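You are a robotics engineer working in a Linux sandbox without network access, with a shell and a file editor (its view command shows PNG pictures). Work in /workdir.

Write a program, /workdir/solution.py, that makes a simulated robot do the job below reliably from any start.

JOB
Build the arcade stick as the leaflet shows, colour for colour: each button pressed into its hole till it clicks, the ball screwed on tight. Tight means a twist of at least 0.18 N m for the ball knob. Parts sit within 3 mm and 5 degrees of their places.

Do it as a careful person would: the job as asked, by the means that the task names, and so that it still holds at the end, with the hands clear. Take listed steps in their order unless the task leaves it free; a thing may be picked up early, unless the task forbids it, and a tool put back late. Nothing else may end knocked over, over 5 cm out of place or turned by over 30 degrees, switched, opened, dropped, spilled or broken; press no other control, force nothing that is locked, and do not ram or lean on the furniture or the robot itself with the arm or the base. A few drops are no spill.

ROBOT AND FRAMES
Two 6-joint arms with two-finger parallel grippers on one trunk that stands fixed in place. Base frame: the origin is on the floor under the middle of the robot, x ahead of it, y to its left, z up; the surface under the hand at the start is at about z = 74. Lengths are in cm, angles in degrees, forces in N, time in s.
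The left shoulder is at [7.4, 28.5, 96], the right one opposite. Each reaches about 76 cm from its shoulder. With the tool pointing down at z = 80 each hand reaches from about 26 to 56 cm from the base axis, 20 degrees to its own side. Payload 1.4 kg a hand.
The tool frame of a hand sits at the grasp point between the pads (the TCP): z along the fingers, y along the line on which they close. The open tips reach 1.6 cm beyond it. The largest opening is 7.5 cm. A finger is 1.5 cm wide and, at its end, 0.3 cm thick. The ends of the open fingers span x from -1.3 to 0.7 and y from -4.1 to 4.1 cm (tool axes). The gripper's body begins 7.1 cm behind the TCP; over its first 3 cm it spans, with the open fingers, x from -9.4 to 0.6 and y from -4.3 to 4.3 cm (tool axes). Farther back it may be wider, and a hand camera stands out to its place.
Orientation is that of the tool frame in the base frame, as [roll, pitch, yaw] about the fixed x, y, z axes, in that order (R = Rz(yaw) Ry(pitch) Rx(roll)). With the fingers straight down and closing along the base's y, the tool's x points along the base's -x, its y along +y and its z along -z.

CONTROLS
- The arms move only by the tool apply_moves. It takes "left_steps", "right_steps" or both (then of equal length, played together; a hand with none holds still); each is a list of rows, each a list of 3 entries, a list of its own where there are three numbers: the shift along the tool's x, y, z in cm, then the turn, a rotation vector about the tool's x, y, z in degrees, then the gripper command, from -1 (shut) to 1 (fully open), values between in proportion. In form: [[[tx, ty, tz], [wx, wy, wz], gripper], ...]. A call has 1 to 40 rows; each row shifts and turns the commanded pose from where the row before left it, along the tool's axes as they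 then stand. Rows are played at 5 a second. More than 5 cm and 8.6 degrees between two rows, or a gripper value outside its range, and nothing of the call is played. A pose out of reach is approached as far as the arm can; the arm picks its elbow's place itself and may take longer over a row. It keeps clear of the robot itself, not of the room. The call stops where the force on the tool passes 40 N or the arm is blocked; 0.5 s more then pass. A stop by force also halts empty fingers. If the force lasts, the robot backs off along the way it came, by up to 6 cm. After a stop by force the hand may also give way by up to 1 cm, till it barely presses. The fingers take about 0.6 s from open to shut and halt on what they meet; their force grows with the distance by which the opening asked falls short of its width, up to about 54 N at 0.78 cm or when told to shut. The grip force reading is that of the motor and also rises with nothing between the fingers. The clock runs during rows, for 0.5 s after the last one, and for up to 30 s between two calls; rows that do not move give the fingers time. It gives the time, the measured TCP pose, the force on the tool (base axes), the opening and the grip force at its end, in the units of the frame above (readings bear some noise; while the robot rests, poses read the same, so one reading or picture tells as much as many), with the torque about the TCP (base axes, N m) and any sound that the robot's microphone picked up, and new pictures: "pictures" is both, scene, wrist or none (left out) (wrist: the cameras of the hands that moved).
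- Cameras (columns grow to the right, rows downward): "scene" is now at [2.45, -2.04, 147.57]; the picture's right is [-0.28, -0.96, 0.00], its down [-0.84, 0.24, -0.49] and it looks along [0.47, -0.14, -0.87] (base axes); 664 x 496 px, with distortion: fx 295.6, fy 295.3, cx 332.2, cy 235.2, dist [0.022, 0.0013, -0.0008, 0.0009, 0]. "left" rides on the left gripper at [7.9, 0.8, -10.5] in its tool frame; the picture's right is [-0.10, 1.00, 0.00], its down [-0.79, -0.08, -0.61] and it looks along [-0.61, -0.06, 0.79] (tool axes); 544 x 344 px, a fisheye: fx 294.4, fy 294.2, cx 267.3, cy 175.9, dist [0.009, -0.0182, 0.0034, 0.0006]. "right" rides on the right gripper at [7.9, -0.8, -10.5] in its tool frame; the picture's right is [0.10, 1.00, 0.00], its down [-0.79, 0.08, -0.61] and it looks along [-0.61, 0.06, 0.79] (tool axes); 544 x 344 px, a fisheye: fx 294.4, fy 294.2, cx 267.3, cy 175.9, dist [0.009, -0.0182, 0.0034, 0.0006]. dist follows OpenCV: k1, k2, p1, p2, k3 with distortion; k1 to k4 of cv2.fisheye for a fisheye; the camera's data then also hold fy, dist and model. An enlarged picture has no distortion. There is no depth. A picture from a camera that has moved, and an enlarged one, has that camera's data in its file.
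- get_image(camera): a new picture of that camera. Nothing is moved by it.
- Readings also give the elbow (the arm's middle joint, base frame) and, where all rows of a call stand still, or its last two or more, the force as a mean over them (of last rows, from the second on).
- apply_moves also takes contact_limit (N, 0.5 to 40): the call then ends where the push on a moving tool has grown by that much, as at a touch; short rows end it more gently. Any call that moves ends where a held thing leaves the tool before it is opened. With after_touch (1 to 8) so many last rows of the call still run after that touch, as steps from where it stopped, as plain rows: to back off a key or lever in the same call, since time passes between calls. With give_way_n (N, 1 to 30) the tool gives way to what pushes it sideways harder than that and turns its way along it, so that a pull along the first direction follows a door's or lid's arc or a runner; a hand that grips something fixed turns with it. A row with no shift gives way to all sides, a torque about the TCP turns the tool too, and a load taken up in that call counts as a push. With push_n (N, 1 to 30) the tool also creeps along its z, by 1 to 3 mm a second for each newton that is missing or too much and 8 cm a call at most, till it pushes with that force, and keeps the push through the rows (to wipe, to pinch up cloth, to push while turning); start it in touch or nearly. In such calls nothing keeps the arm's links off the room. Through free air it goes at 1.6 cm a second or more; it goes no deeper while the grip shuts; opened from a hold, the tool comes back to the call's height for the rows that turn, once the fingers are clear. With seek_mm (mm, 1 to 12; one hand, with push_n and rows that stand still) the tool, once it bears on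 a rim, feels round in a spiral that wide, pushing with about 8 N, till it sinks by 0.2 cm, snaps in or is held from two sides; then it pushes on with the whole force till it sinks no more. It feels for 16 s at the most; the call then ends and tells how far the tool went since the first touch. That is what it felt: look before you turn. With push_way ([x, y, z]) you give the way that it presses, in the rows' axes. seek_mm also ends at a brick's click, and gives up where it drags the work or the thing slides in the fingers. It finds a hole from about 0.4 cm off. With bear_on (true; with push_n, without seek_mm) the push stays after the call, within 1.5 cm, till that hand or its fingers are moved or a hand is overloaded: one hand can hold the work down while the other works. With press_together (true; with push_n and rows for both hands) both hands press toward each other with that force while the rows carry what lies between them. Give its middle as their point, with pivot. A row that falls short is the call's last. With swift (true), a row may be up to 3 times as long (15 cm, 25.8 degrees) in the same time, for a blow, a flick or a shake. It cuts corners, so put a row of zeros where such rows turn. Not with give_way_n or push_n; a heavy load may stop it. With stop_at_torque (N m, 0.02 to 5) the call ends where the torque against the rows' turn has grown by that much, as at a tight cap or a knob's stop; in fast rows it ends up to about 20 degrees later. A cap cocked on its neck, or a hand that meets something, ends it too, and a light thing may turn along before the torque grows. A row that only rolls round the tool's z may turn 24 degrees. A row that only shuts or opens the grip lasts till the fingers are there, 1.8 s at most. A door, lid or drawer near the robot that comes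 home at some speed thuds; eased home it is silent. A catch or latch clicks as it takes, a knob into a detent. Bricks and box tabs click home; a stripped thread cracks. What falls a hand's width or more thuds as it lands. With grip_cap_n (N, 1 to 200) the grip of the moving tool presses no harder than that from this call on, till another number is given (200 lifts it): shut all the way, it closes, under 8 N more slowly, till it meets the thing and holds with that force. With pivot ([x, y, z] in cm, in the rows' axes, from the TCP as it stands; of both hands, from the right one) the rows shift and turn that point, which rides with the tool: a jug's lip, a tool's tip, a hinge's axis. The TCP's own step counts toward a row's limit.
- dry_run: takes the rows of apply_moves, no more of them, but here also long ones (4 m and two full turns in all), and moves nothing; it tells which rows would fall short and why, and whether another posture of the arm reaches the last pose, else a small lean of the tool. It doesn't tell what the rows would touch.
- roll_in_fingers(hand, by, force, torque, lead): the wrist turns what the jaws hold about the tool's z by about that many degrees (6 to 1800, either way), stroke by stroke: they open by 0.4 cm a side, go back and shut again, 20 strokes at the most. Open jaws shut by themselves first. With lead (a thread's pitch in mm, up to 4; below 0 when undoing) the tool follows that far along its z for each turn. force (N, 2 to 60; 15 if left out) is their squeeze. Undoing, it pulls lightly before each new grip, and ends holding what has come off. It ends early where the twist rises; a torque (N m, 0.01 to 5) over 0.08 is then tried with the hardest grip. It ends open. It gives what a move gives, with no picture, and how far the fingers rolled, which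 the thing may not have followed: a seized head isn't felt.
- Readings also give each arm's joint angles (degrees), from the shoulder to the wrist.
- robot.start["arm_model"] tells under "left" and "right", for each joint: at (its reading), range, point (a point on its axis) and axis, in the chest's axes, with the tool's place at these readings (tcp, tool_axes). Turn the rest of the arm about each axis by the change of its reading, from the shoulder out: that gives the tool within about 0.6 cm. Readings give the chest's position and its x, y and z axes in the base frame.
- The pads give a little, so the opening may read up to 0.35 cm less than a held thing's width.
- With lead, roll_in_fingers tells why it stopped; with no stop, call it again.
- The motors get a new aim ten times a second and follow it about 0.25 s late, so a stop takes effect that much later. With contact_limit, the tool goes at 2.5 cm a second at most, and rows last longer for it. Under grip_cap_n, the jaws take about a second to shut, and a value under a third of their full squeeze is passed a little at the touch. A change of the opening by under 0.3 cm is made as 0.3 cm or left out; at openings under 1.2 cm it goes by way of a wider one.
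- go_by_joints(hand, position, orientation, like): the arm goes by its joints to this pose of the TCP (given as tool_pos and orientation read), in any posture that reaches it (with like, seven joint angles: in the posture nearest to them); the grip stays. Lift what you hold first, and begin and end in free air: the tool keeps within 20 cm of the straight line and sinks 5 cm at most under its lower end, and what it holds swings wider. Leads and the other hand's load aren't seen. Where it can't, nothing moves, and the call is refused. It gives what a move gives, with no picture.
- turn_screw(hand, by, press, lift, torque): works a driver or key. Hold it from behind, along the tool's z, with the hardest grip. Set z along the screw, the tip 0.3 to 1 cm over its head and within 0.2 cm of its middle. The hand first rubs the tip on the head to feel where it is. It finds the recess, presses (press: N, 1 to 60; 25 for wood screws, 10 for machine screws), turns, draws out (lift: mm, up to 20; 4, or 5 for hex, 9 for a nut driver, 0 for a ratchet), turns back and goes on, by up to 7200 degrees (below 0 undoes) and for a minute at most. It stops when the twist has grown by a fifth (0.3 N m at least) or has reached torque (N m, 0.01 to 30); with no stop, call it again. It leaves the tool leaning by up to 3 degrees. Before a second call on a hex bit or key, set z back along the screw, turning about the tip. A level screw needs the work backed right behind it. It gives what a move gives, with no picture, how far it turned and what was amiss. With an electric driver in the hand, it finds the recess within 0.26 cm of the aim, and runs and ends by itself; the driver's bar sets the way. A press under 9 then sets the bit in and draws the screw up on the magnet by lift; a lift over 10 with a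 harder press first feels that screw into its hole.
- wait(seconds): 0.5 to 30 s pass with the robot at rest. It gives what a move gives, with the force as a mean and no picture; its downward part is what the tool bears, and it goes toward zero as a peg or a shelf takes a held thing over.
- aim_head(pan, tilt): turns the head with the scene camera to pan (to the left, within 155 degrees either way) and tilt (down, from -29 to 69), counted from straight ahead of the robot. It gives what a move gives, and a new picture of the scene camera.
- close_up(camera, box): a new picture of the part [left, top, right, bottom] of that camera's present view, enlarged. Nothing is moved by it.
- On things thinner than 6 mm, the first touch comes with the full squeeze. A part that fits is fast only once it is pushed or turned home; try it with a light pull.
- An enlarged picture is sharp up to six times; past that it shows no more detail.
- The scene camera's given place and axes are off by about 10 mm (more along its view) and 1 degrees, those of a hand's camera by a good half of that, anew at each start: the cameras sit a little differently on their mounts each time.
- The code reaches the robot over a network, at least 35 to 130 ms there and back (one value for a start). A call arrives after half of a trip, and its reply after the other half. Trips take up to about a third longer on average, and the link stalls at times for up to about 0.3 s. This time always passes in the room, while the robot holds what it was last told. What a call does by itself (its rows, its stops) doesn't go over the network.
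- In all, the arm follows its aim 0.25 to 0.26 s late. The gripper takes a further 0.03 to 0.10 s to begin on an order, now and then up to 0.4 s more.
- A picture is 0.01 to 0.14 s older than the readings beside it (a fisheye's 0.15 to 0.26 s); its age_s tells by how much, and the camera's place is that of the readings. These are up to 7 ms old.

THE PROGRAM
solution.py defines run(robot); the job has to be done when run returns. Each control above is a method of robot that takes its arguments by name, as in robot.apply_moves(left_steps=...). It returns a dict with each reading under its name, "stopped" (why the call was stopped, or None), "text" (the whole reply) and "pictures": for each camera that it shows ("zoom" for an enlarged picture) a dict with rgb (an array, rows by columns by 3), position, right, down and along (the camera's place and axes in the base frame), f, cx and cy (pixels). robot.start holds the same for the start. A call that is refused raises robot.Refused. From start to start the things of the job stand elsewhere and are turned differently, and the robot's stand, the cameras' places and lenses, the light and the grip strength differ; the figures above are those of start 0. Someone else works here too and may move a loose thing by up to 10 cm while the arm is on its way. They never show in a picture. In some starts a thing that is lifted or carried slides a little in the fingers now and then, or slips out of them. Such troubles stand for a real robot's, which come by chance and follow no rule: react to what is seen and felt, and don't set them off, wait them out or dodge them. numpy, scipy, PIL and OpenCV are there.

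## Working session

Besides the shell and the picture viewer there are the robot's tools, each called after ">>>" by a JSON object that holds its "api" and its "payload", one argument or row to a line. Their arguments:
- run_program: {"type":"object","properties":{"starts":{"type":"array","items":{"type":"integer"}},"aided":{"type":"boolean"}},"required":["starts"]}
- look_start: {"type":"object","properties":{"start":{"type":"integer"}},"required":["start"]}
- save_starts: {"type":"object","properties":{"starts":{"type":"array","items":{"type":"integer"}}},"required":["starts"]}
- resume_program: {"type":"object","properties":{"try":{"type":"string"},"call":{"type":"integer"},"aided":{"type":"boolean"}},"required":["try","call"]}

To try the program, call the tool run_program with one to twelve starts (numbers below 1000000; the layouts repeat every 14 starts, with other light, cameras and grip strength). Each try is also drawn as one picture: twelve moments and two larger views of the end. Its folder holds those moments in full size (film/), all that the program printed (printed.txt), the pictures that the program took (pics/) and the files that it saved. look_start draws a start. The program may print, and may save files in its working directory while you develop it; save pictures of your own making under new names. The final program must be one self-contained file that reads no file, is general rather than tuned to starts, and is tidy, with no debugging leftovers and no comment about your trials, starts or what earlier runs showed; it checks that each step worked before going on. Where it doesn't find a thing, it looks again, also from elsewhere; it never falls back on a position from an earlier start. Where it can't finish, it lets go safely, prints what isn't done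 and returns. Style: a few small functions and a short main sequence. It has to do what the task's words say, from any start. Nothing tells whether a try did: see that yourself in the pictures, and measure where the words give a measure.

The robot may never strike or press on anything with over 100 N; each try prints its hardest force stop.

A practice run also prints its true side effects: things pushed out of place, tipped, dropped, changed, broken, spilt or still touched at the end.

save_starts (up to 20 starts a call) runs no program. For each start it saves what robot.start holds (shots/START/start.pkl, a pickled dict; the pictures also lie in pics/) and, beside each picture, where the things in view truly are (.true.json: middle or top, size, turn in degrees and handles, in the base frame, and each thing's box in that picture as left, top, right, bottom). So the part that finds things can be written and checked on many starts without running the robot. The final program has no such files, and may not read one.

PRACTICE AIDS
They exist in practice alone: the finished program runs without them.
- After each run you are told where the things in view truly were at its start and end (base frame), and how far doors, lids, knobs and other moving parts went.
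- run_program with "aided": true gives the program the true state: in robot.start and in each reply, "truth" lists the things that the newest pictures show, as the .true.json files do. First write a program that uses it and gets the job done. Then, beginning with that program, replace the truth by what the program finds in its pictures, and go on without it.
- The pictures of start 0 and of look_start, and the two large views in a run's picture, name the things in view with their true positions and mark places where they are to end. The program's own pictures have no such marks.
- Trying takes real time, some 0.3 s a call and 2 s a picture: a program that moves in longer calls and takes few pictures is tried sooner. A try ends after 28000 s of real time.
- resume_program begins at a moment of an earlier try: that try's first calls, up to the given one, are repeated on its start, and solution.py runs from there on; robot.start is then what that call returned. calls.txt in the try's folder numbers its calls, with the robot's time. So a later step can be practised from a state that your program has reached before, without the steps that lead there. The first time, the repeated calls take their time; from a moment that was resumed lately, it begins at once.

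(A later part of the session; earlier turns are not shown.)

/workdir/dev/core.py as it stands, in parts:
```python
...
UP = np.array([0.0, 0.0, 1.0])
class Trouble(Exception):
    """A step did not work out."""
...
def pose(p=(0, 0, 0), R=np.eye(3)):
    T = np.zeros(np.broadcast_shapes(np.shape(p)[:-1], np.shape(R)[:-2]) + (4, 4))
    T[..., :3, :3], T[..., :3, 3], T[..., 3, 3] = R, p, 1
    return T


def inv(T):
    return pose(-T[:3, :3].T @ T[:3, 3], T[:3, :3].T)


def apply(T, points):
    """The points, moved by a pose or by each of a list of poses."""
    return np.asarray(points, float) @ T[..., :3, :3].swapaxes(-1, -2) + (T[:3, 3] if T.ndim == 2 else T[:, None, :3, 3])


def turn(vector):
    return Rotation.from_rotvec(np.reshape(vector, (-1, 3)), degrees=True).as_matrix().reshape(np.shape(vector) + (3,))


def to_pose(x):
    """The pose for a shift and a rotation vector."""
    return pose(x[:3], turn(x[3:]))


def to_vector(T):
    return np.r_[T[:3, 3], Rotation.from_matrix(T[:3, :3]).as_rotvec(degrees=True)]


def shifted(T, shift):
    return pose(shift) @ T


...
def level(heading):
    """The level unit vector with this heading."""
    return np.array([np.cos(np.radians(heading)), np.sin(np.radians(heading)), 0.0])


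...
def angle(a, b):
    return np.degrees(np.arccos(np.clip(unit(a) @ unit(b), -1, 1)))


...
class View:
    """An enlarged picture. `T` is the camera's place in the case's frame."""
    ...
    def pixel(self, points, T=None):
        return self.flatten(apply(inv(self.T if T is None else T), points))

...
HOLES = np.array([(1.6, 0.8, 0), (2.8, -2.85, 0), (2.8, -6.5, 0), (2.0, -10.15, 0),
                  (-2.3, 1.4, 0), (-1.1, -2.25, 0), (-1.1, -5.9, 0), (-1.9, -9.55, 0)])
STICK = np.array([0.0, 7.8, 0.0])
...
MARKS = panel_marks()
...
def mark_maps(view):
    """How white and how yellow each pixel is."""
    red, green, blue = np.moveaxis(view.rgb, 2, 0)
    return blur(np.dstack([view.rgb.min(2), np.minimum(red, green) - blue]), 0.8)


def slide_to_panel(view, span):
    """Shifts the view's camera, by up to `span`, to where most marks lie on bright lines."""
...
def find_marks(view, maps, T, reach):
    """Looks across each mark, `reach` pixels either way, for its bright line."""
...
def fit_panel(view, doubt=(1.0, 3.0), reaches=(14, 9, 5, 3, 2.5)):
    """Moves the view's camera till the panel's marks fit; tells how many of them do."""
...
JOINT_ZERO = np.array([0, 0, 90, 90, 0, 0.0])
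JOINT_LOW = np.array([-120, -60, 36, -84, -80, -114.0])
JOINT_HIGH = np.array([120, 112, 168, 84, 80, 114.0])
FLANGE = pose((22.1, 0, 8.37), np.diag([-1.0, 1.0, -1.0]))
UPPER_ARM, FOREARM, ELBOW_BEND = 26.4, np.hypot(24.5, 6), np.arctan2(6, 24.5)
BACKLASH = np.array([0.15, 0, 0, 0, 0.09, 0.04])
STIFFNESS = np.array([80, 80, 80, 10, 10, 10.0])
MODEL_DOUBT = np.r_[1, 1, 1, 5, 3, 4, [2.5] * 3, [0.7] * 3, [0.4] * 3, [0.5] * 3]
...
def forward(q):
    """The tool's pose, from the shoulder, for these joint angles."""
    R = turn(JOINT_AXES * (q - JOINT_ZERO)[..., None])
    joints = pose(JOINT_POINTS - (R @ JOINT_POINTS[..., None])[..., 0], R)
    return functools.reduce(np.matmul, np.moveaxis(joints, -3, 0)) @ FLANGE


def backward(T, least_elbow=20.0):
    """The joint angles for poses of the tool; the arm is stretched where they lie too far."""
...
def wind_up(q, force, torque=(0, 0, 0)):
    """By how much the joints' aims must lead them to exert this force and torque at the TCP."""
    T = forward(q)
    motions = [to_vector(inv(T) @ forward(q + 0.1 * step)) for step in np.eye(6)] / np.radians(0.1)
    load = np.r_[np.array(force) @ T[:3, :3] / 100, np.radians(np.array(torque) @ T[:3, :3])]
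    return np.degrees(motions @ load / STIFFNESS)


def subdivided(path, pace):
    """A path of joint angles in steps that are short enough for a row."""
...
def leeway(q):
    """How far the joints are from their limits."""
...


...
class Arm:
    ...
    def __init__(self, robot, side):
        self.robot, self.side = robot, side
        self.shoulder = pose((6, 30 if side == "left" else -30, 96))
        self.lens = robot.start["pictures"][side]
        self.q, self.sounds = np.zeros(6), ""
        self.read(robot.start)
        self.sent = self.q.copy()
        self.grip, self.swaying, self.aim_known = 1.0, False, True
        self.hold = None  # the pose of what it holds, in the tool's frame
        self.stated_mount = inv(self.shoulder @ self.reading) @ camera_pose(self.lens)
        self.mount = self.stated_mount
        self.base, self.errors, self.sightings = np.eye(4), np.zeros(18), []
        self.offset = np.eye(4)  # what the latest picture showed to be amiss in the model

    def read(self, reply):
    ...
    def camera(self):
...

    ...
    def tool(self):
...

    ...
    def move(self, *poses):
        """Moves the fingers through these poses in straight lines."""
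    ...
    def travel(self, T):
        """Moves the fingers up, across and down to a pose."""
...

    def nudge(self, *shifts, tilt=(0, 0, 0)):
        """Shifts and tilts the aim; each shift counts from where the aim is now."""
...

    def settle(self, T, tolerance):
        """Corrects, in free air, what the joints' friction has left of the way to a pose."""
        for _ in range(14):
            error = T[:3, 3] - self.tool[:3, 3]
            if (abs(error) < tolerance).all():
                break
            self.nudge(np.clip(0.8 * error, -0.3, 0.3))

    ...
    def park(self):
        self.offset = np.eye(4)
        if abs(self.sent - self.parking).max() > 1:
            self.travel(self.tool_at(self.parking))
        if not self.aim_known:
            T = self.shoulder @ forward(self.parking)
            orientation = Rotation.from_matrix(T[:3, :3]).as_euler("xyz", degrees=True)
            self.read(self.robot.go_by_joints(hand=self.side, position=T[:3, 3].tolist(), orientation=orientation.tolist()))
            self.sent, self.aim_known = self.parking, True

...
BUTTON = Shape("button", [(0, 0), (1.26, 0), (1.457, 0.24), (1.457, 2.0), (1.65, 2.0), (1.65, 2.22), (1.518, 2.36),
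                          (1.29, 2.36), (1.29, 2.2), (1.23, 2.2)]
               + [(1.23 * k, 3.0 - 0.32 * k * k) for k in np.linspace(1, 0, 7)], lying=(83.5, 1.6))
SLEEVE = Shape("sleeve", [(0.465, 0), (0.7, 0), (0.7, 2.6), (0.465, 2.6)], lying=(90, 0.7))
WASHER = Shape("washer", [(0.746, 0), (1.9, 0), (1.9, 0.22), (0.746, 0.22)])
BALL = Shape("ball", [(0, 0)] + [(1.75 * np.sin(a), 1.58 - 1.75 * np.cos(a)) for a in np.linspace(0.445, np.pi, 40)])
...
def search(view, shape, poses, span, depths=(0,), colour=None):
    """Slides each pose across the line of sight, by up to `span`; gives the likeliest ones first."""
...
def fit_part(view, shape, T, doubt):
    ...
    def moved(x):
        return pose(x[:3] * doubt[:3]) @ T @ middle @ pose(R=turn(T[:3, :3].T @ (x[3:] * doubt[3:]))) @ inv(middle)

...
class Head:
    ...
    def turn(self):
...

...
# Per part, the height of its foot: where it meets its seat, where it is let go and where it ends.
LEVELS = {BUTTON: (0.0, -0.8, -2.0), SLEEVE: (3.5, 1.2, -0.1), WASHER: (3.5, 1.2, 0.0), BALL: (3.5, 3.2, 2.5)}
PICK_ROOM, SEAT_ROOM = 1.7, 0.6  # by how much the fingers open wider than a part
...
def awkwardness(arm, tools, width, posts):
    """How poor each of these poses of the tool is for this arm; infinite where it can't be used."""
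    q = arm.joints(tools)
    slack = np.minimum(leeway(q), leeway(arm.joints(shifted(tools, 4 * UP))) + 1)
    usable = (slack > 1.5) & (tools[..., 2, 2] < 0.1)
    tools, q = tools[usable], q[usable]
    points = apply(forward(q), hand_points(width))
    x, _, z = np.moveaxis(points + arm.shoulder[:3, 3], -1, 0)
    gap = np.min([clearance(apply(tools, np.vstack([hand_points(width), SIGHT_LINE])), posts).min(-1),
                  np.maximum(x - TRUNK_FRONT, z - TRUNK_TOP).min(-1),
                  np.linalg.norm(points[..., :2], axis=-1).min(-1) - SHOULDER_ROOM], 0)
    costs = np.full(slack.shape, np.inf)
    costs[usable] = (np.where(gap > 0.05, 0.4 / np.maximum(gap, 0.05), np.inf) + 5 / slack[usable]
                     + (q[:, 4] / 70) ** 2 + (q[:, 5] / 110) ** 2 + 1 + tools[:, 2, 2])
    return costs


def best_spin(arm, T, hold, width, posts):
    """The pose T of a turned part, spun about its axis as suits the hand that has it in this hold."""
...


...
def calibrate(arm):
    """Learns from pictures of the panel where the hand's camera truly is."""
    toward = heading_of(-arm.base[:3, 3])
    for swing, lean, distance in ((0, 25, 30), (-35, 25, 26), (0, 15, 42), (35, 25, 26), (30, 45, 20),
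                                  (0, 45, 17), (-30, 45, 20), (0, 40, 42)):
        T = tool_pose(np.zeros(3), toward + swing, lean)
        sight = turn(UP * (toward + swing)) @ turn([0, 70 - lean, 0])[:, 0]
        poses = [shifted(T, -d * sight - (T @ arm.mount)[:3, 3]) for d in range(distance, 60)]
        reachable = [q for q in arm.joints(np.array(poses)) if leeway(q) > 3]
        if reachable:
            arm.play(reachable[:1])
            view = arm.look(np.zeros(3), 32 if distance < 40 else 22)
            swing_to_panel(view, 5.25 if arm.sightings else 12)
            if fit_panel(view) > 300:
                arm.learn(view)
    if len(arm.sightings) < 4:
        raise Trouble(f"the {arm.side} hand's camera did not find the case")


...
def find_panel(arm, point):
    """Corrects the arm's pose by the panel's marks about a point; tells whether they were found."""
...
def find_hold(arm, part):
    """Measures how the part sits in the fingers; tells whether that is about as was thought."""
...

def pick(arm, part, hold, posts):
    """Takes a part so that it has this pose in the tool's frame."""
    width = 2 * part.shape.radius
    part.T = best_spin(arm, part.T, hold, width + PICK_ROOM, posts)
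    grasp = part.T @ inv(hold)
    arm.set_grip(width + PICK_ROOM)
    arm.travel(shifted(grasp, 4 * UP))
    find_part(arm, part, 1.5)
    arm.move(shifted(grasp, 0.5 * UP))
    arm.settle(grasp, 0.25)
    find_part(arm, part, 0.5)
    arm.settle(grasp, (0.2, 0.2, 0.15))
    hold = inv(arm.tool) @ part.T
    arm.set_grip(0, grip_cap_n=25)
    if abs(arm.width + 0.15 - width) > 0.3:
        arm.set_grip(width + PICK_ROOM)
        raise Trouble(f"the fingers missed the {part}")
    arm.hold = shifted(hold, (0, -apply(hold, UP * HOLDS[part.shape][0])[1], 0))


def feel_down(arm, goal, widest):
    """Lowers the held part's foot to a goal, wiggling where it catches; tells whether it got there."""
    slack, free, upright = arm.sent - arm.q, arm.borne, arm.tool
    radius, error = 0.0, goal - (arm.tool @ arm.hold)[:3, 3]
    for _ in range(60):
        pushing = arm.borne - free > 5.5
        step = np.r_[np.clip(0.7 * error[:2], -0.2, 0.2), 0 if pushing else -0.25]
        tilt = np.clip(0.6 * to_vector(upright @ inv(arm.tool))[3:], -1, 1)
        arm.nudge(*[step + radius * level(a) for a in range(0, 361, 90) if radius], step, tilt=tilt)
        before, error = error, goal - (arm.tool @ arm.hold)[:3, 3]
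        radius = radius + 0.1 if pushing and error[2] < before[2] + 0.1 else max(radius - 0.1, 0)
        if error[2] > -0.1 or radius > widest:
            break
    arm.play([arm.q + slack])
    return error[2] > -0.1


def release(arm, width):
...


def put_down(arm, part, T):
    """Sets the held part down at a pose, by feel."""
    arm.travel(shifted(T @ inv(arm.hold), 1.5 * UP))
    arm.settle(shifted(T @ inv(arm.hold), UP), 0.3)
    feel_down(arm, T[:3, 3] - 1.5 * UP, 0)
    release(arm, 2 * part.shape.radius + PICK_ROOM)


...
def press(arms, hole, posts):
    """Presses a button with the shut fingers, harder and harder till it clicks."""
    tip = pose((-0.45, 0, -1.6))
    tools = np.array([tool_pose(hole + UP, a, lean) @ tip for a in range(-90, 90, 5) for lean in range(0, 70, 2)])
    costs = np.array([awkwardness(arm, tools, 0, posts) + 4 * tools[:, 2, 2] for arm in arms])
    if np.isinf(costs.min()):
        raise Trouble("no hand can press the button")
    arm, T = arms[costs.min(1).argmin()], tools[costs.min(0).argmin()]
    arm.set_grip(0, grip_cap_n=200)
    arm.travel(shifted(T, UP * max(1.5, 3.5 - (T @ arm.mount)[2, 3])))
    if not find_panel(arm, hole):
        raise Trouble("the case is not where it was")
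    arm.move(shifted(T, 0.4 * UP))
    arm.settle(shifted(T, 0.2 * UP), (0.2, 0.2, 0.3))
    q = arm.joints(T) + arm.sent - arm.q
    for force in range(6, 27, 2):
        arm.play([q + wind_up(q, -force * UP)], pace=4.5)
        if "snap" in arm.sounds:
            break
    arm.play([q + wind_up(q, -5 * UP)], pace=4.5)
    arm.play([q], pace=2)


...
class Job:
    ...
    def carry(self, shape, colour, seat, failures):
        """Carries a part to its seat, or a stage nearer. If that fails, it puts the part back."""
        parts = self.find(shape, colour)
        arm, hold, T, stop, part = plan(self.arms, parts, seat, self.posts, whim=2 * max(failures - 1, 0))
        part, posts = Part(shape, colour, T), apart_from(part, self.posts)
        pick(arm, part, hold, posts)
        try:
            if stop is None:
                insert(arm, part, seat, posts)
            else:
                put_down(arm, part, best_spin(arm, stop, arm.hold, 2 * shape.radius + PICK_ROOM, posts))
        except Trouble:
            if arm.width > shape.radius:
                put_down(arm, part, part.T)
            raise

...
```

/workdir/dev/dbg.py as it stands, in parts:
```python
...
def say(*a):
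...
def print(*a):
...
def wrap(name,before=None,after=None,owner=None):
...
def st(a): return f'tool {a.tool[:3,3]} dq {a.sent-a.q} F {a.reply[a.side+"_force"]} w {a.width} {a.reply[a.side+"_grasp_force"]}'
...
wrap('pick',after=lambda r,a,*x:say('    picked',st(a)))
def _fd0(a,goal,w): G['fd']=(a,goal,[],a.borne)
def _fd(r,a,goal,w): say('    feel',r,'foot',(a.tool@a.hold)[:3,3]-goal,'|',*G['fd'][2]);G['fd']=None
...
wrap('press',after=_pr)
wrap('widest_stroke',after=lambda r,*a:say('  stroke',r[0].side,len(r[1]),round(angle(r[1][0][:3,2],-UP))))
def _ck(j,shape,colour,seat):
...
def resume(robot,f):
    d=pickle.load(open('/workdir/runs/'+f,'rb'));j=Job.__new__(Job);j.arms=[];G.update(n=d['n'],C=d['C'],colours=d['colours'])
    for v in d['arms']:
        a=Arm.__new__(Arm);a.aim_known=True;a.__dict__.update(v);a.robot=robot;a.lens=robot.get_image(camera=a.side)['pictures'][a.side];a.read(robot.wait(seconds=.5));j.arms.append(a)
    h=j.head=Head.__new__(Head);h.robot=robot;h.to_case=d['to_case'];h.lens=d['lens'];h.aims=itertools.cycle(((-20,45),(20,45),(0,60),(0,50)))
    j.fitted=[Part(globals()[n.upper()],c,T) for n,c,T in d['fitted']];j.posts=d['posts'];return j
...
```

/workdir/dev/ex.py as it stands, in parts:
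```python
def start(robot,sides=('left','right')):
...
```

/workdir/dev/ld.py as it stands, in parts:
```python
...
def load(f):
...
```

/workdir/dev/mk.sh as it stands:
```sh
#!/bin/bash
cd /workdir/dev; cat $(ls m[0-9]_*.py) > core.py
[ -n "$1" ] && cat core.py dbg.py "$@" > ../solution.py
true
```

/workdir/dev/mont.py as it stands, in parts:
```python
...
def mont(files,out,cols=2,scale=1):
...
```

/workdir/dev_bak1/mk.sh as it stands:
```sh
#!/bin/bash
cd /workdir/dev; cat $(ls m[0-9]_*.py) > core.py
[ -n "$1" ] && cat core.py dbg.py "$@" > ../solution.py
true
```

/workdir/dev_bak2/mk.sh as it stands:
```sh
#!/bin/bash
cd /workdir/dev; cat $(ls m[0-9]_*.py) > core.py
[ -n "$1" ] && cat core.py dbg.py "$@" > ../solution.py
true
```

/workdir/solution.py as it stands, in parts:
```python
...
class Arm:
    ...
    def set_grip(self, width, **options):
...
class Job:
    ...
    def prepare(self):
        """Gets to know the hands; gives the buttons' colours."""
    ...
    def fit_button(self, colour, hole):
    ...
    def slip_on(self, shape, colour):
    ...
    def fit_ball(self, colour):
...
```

View /tmp/a.png

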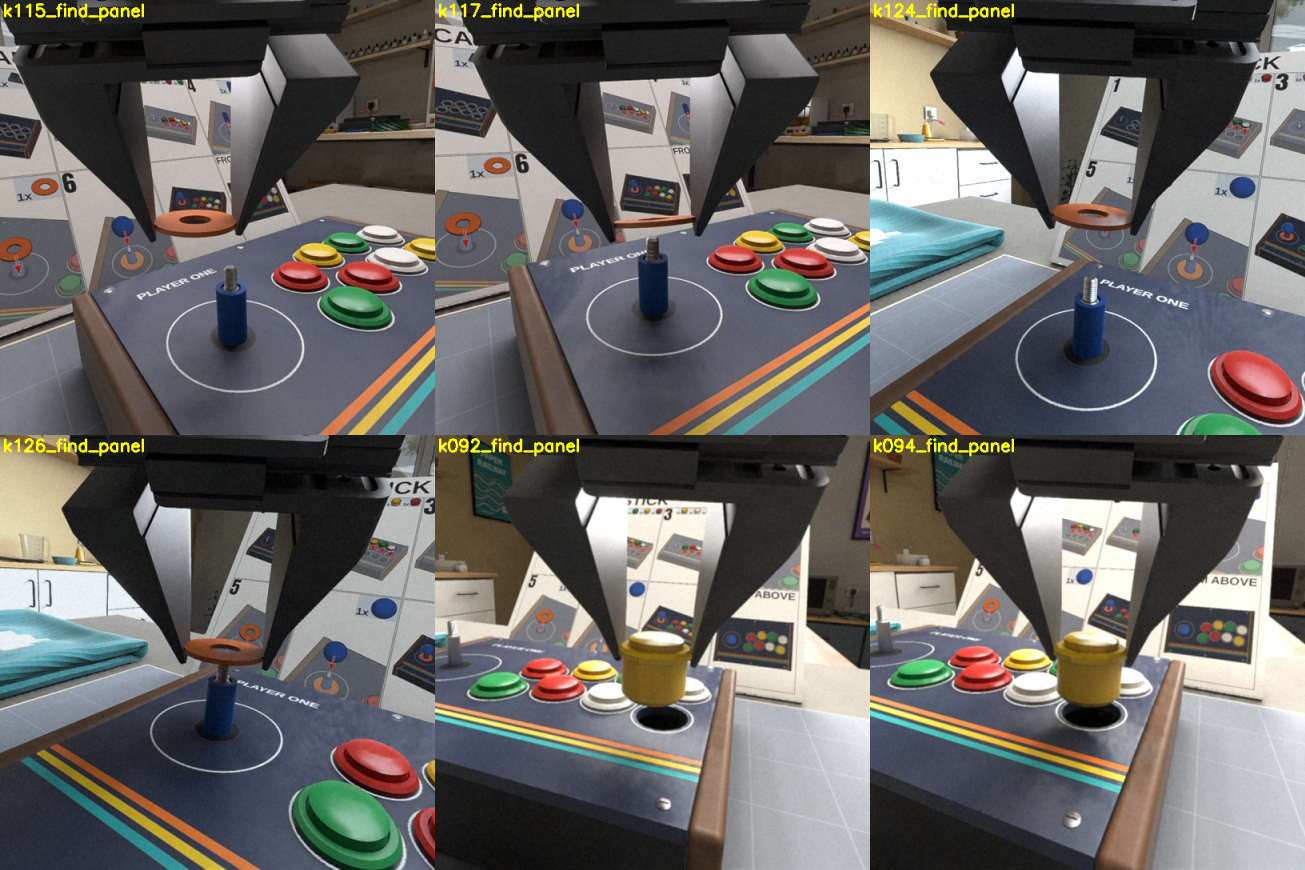

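```bash
cd /workdir/dev; cat prof.py | head -20; cat > fp.py <<'E'
from core import *
import glob,pickle,sys
from mont import mont
np.set_printoptions(precision=2,suppress=True,linewidth=200)
def mk(f):
    d=pickle.load(open(glob.glob('/workdir/runs/'+f+'*')[0],'rb'));v=View.__new__(View);v.rgb=d['rgb'].astype(np.float32);v.f=d['f'];v.centre=d['centre'];v.size=np.array(v.rgb.shape[1::-1]);v.T=d['T'];v.jaws=d.get('jaws');return v
def draw(v):
    im=cv2.resize(v.rgb.astype(np.uint8)[:,:,::-1],None,fx=2,fy=2,interpolation=cv2.INTER_CUBIC)
    for u in v.pixel(MARKS[0]): cv2.circle(im,tuple(np.int32(u*2+.5)),1,(255,0,255),-1)
    p,f,a=find_marks(v,mark_maps(v),v.T,2.5)
    for u in f: cv2.circle(im,tuple(np.int32(u*2+.5)),2,(0,255,0),-1)
    return np.ascontiguousarray(im[::-1,::-1])
if __name__=='__main__':
  ims=[]
  for f,p,d,r in (('025_start0/k115',STICK+3.5*UP,(.19,-.04,0),(-.68,.16,-5.02)),('025_start4/k092',HOLES[7],(.78,.13,-.33),(-.83,-1.8,-1.29))):
    v=mk(f);ims.append(draw(v)[500:1000]);O=pose(p+d)@pose(R=turn(r))@pose(-p);v.T=B=inv(O)@v.T
    ims.append(draw(v)[500:1000])
    print('direct',fit_panel(v,(.4,1),(8,5,3,2.5)),to_vector(v.T@inv(B)));v.T=B
    slide_to_panel(v,1.2);print('slide',to_vector(v.T@inv(B)))
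  mont(ims,'/tmp/a.png',2,.7)
E
python3 fp.py
```

```text
from core import *
from kv import loadk
from mont import mont
def mkview(d):
    v=_mk(d);v.jaws=d.get("jaws");return v
def _mk(d):
    v=View.__new__(View);v.rgb=d['rgb'].astype(np.float32);v.f=d['f'];v.centre=d['centre'];v.T=d['T'].copy();v.size=np.array(v.rgb.shape[1::-1]);return v
def profile(v,P,z0,z1,half,res=0.008):
    side=unit(np.cross(UP,P-v.T[:3,3]))
    s,z=np.meshgrid(np.arange(half,-half,-res),np.arange(z1,z0,-res))
    X=P*[1,1,0]+s[...,None]*side+z[...,None]*UP
    im=np.ascontiguousarray(sample(v.rgb,v.pixel(X))[:,:,::-1].astype(np.uint8))
    for k in np.arange(np.ceil(z0*2)/2,z1,.5):
        y=int((z1-k)/res);cv2.line(im,(0,y),(im.shape[1],y),(255,0,255),1);cv2.putText(im,f'{k:.1f}',(0,y),0,.5,(0,0,255),1)
    for k in np.arange(-2,2.1,.5):
        x=int((half-k)/res);cv2.line(im,(x,0),(x,im.shape[0]),(255,0,255),1)
    return im
if __name__=='__main__':
    R='../runs/006_start4/'
    w=mkview(loadk(R+'k016_wide.pkl'));v=mkview(loadk(R+'k015_shaft.pkl'));v.T=w.T
direct 268 [ 0.15 -0.05  0.03 -0.15  0.07 -0.08]
slide [ 0.12 -0.    0.12  0.    0.    0.  ]
direct 287 [-0.05  0.04  0.12  0.01  0.02 -0.11]
slide [-0.12  0.    0.12  0.    0.    0.  ]
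```

View /tmp/a.png

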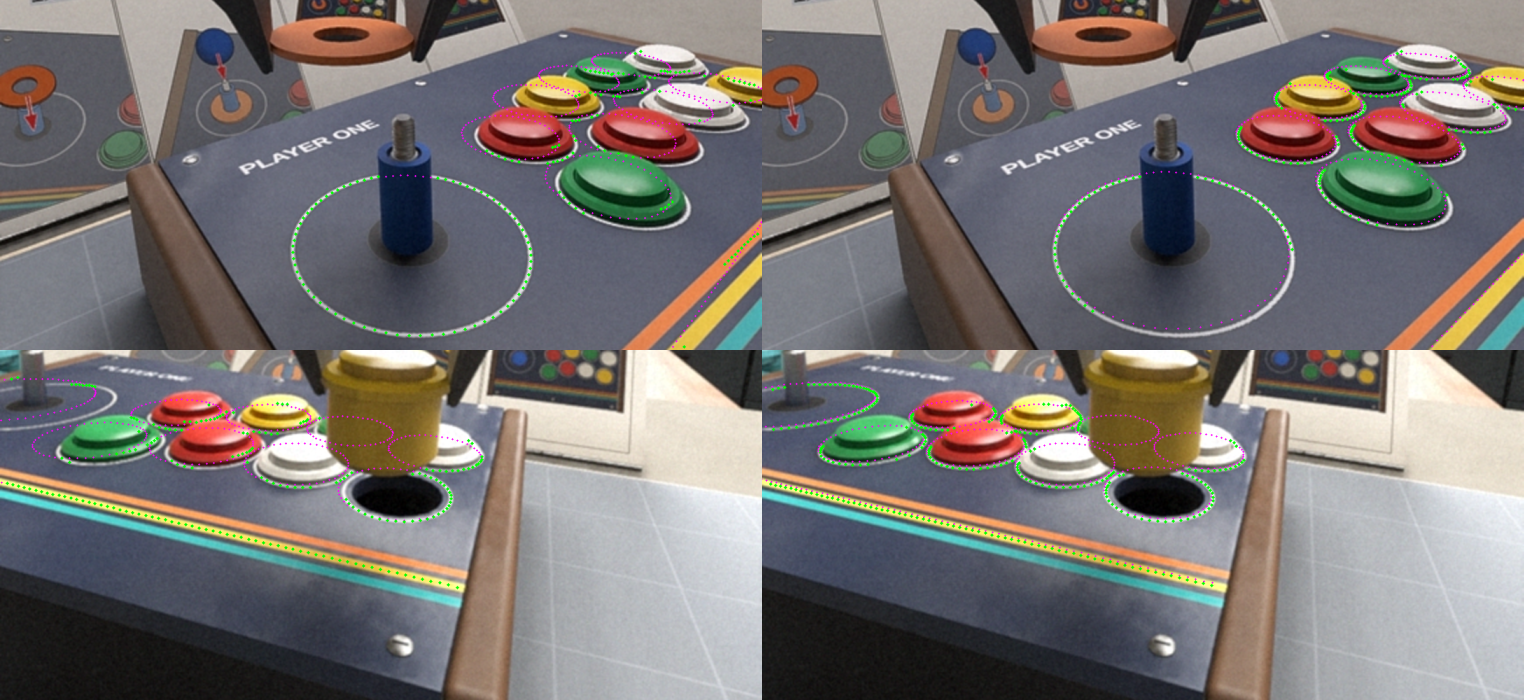

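```bash
cd /workdir/dev; python3 - <<'E'
import pickle
s=pickle.load(open('../shots/0/start.pkl','rb'));m=s['arm_model']['left']
print([(j['range']) for j in m['joints']] if 'joints' in m else m)
E
grep -h "picked\|    stroke" ../runs/02[25]_*/dbg.txt | sed 's/.*dq \[//; s/\].*//' | head -60 | python3 -c "
import sys,numpy as np
A=np.array([list(map(float,l.split())) for l in sys.stdin])[:24];print(np.percentile(A,[10,25,50,75,90],axis=0).round(2))"; grep -n "DEAD\|FRIC" *.py *.txt | head
```

```text
{'at': [47.39, 23.77, 0.0, 73.88, 82.02, 90.29, 47.16], 'range': [[-148.0, 173.0], [-88.0, 118.0], [0.0, 0.0], [2.0, 175.0], [-88.0, 88.0], [2.0, 178.0], [-118.0, 118.0]], 'point': [[6.0, 30.0, -4.09], [7.35, 28.53, 0.0], [7.35, 28.53, 0.0], [14.56, 20.7, 24.16], [31.54, 2.24, 26.85], [34.24, -0.7, 19.47], [31.59, 2.2, 15.92]], 'axis': [[0.0, 0.0, -1.0], [0.7359, 0.677, 0.0], [0.0, 0.0, 0.0], [0.7359, 0.677, 0.0], [0.7359, 0.677, 0.0], [0.677, -0.7359, 0.0059], [-0.0078, 0.0009, 1.0]], 'slides': [False, False, False, False, False, False, False], 'tcp': [27.3, 2.21, 2.79], 'tool_axes': [[-1.0, 0.0039, -0.0078], [0.0039, 1.0, -0.0009], [0.0078, -0.0009, -1.0]]}
[[-0.41  0.32 -0.56 -0.39 -0.38 -0.31]
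 [-0.06  0.41 -0.13 -0.24 -0.32 -0.18]
 [ 0.14  0.52 -0.08 -0.1  -0.13  0.06]
 [ 0.27  0.67  0.16  0.12  0.12  0.2 ]
 [ 0.31  0.85  0.46  0.23  0.28  0.33]]
old_m3_arm.txt:10:DEAD_BAND = np.array([0.08, 0.3, 0.25, 0.18, 0.15, 0.12])
old_m3_arm.txt:145:            lead = np.where(way != self.way, self.sag + way * DEAD_BAND, lead)
old_m3_arm.txt:151:            self.sag = np.where(moved, np.clip(self.sent - self.q - self.way * DEAD_BAND, -1, 1), self.sag)
```

```bash
cd /workdir/dev; cp -r ../dev ../dev_bak3 2>/dev/null; cat > ed.py <<'E'
def sub(f,a,b):
    s=open(f).read();assert s.count(a)==1,(f,a,s.count(a));open(f,'w').write(s.replace(a,b))
def fun(f,name,new,indent=''):
    """replace a whole def"""
    import re
    s=open(f).read();m=re.search(r'^%sdef %s\(.*?(?=\n\n%s^%s(?:def |class |@|#|[A-Z_]+[ ,])|\n\n\n|\Z)'%(indent,name,'' if indent else r'\n',indent),s,re.S|re.M);assert m,name
    end=m.end()
    open(f,'w').write(s[:m.start()]+new.strip('\n')+('\n' if s[end:].strip()=='' and not s[end:].startswith('\n') else '')+s[end:])
E
python3 - <<'E'
from ed import *
sub('m3_arm.py','''JOINT_LOW = np.array([-120, -60, 36, -84, -80, -114.0])
JOINT_HIGH = np.array([120, 112, 168, 84, 80, 114.0])
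''','''JOINT_LOW = np.array([-123, -63, 33, -86, -83, -116.0])
JOINT_HIGH = np.array([123, 115, 171, 86, 83, 116.0])
''')
sub('m3_arm.py','''STIFFNESS =''','''FRICTION = np.array([0.23, 0.3, 0.25, 0.18, 0.24, 0.16])  # by how much an aim leads before its joint moves
STIFFNESS =''')
sub('m3_arm.py','''        self.sent = self.q.copy()
        self.grip,''','''        self.sent, self.aim = self.q, forward(self.q)  # the command, as joint angles and as the rows add up
        self.grip,''')
fun('m3_arm.py','play','''
    def row(self, q):
        """The row that takes the aim to these joint angles, in the hundredths that the robot counts in."""
        step = to_vector(inv(self.aim) @ forward(q)).round(2) * (abs(q - self.sent).max() > 1e-6)
        self.sent, self.aim, self.q = q, self.aim @ to_pose(step), np.clip(self.q, q - 1.0, q + 1.0)
        return [step[:3].tolist(), step[3:].tolist(), self.grip]

    def play(self, path, pace=3.0, **options):
        """Sends the joints' aims through these angles."""
        path = subdivided([self.sent, *path], pace)[1:]
        for first in range(0, len(path), 40):
            rows = [self.row(q) for q in path[first:first + 40]]
            self.read(self.robot.apply_moves(**{self.side + "_steps": rows}, **options))
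            self.swaying = True
            if self.reply["stopped"] or "out of reach" in self.reply["text"]:
                why = self.reply["stopped"] or "out of reach"
                self.read(self.robot.wait(seconds=1))
                self.sent, self.aim, self.aim_known = self.q, forward(self.q), False
                raise Trouble(f"the {self.side} arm was stopped ({why})")
''','    ')
fun('m3_arm.py','nudge','''
    def nudged(self, q, shift):
        """The joint angles that shift the fingers from where these angles put them."""
        return backward(shifted(forward(q), shift @ self.base[:3, :3]))
''','    ')
sub('m3_arm.py','self.nudge(np.clip(0.8 * error, -0.3, 0.3))','self.play([self.nudged(self.sent, np.clip(0.8 * error, -0.3, 0.3))])')
sub('m3_arm.py','self.sent, self.aim_known = self.parking, True','self.sent, self.aim, self.aim_known = self.parking, forward(self.parking), True')
sub('m4_shape.py','pose(R=turn(T[:3, :3].T @ (x[3:] * doubt[3:])))','pose(R=turn(x[3:] * doubt[3:] @ T[:3, :3] * [1, 1, 0]))')
sub('m4_shape.py','''        return pose(x[:3] * doubt[:3]) @ T @ middle @ pose(R=turn(x[3:] * doubt[3:] @ T[:3, :3] * [1, 1, 0])) @ inv(middle)''',
'''        tilt = (x[3:] * doubt[3:]) @ T[:3, :3] * [1, 1, 0]
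        return pose(x[:3] * doubt[:3]) @ T @ middle @ pose(R=turn(tilt)) @ inv(middle)''')
sub('m6_plan.py','usable = (slack > 1.5) &','usable = (slack > 0) &')
sub('m6_plan.py','''(np.where(gap > 0.05, 0.4 / np.maximum(gap, 0.05), np.inf) + 5 / slack[usable]
''','''(np.where(gap > -0.15, 0.4 / np.maximum(gap, 0.012), np.inf) + 5 / np.maximum(slack[usable] - 3, 0.15)
''')
sub('m6_plan.py','BALL: (3.5, 3.2, 2.5)}','BALL: (3.5, 3.1, 2.5)}\nPUSHES = {BUTTON: 5.0, SLEEVE: 3.0, WASHER: 2.5, BALL: 2.5}  # N, the most that is used to get it there')
sub('m7_hand.py','if leeway(q) > 3]','if leeway(q) > 6]')
fun('m7_hand.py','feel_down','''
def feel_down(arm, goal, push, widest):
    """Lowers the held part's foot to a goal; tells whether it got there.

    Where the part catches, the hand bears straight down with up to `push` and then stirs, up to `widest`.
    """
    aim, slack, error = arm.sent, arm.sent - arm.q, goal - (arm.tool @ arm.hold)[:3, 3]
    lead = load = radius = 0.0
    for _ in range(60):
        down = np.clip(0.6 - lead, 0, max(0.25, -lead))
        aim = arm.nudged(aim, np.r_[np.clip(0.7 * error[:2], -0.2, 0.2) * (error[2] < -0.35), -down])
        stirs = [arm.nudged(aim, radius * level(a)) - aim for a in range(0, 720, 60) if radius] + [np.zeros(6)]
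        arm.play(aim + wind_up(arm.q, -load * UP) + stirs + FRICTION * np.sign(stirs))
        before, error = error, goal - (arm.tool @ arm.hold)[:3, 3]
        lead += down - (error[2] - before[2])
        if lead < 0.55:
            load, radius = max(load - 0.5, 0), 0.0
        elif load < push:
            load += 0.5
        else:
            radius += 0.04
        if error[2] > -0.1 or radius > widest:
            break
    arm.play([arm.q + slack])
    return error[2] > -0.1
''')
sub('m7_hand.py','feel_down(arm, T[:3, 3] - 1.5 * UP, 0)','feel_down(arm, T[:3, 3] - 1.5 * UP, 1.5, 0)')
fun('m7_hand.py','insert','''
def line_up(arm, part, seat, posts):
    """Brings the held part just over its seat; gives the pose to lower it to, or None if it slid meanwhile."""
    mouth, deep, _ = LEVELS[part.shape]
    T = best_spin(arm, pose(seat + UP * deep), arm.hold, 2 * part.shape.radius + SEAT_ROOM, posts)
    hover = max(mouth + 2 - deep, 3.5 - (T @ inv(arm.hold) @ arm.mount)[2, 3])
    arm.travel(shifted(T @ inv(arm.hold), UP * hover))
    if not find_panel(arm, seat + UP * mouth):
        raise Trouble("the case is not where it was")
    if not find_hold(arm, part):
        return None
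    over = shifted(T @ inv(arm.hold), UP * (mouth + 0.8 - deep))
    arm.move(shifted(over, 0.3 * UP))
    arm.settle(over, (0.15, 0.15, 0.3))
    if arm.camera[2, 3] > 2.5:
        find_panel(arm, seat + UP * mouth)
    if not find_hold(arm, part):
        return None
    arm.settle(over, (0.2, 0.2, 0.4))
    return T


def insert(arm, part, seat, posts):
    """Puts the held part into its hole or onto the shaft."""
    arm.offset = np.eye(4)
    for _ in range(6):
        T = line_up(arm, part, seat, posts)
        if T is not None and feel_down(arm, T[:3, 3], PUSHES[part.shape], 0.3):
            release(arm, 2 * part.shape.radius + SEAT_ROOM)
            return
    raise Trouble(f"the {part} would not go in")
''')
sub('m7_hand.py','''    for force in range(6, 27, 2):
        arm.play([q + wind_up(q, -force * UP)], pace=4.5)
        if "snap" in arm.sounds:
            break
    arm.play([q + wind_up(q, -5 * UP)], pace=4.5)
    arm.play([q], pace=2)
''','''    resting = q + wind_up(q, -5 * UP)
    arm.play([resting] * 2, pace=2)
    for force in range(15, 28, 3):
        arm.play([q + wind_up(q, -force * UP), resting], pace=4.9)
        if "snap" in arm.sounds:
            break
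    arm.play([q], pace=2)
''')
sub('m8_job.py','''        pick(arm, part, hold, posts)
        try:''','''        pick(arm, part, hold, posts)
        offset = arm.offset
        try:''')
sub('m8_job.py','''                put_down(arm, part, part.T)
''','''                arm.offset = offset
                put_down(arm, part, part.T)
''')
s=open('dbg.py').read()
a=s.index("def _fd0");b=s.index("wrap('widest_stroke'")
s=s[:a]+'''_feel=feel_down
def feel_down(a,goal,*x):
    G['fd']=(goal,[],a.borne);r='EXC'
    try:
        r=_feel(a,goal,*x);return r
    finally:
        say('    feel',r,len(G['fd'][1]),'foot',(a.tool@a.hold)[:3,3]-goal,'|',*G['fd'][1][:-1]);G['fd']=None
def _s0(*a): G['nudges']=0
def _s1(r,a,T,tol):
    if G['nudges']>7: say('      settle',G['nudges'],T[:3,3]-a.tool[:3,3])
wrap('settle',before=_s0,after=_s1,owner=Arm)
def _wu(r,q,f): G['force']=-f[2]
wrap('wind_up',after=_wu)
def _pl(r,a,path,*x,**k):
    G['nudges']=G.get('nudges',0)+1;F=G.pop('force',0)
    if G.get('fd'):
        e=(a.tool@a.hold)[:3,3]-G['fd'][0];G['fd'][1].append(f'{e[2]:.1f}{"w" if len(path)>1 else ""}({10*np.hypot(*e[:2]):.1f}'+(f',{F:g}:{a.borne-G["fd"][2]:.0f})' if F else ')'))
    elif F: G.setdefault('pr',[]).append(f'{F:.0f}:{a.borne:.0f}{apply(a.tool,(.45,0,1.6)).round(1)}');G['pa']=a
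    if k.get('pace')==4: say('    stroke',a.twist,st(a))
wrap('play',after=_pl,owner=Arm)
def _pr(r,arms,hole,posts): say('  press',G['pa'].side,round(angle(G['pa'].tool[:3,2],-UP)),hole,*G.pop('pr'))
wrap('press',after=_pr)
'''+s[b:]
s=s.replace("a.__dict__.update(v);","a.__dict__.update(v);a.aim=v.get('aim',forward(a.sent));")
open('dbg.py','w').write(s)
E
./mk.sh; sed -n '/def row/,/def park/p' m3_arm.py | grep -n "def "; python3 -c "import core"; git diff --stat 2>/dev/null; diff <(grep -o "def [a-z_]*" ../dev_bak3/core.py) <(grep -o "def [a-z_]*" core.py)
```

```text
1:    def row(self, q):
7:    def play(self, path, pace=3.0, **options):
20:    def move(self, *poses):
30:    def raised(self, T):
38:    def travel(self, T):
44:    def nudged(self, q, shift):
48:    def settle(self, T, tolerance):
56:    def rest(self):
63:    def parking(self):
49a50
> def row
54c55
< def nudge
---
> def nudged
110a112
> def line_up
```

```bash
cd /workdir/dev; cat > e19.py <<'E'
_insert=insert
rng=np.random.default_rng(int(time.time()*1000)%100000)
DONE=set()
def insert(arm,part,seat,posts):
    trials={BUTTON:[(.2,25),(.35,25)],WASHER:[(0,25),(0,25),(.08,25),(0,50),(.08,50)]}.get(part.shape,[]) if part.shape not in DONE else []
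    DONE.add(part.shape);arm.offset=np.eye(4)
    for e,g in trials:
        if g>25: arm.set_grip(0,grip_cap_n=g)
        T=line_up(arm,part,seat,posts)
        if T is None: say('  slid');continue
        d=e*level(rng.uniform(0,360));say('  TRIAL',part.shape.name,e,g,arm.side,round(angle(arm.tool[:3,2],-UP)),arm.width)
        r=feel_down(arm,T[:3,3]+d,PUSHES[part.shape],.3)
        arm.move(shifted(arm.tool,3.5*UP))
    _insert(arm,part,seat,posts)
def main(robot):
    j=Job(robot);c=j.prepare()
    j.fit_button(c[3],HOLES[3]);j.fitted=j.fitted*8
    j.slip_on(SLEEVE,'blue');j.slip_on(WASHER,'orange');j.fit_ball('blue');print('done')
E
./mk.sh e19.py; python3 -c "import ast;ast.parse(open('../solution.py').read())"
```

```text
(no output)
```

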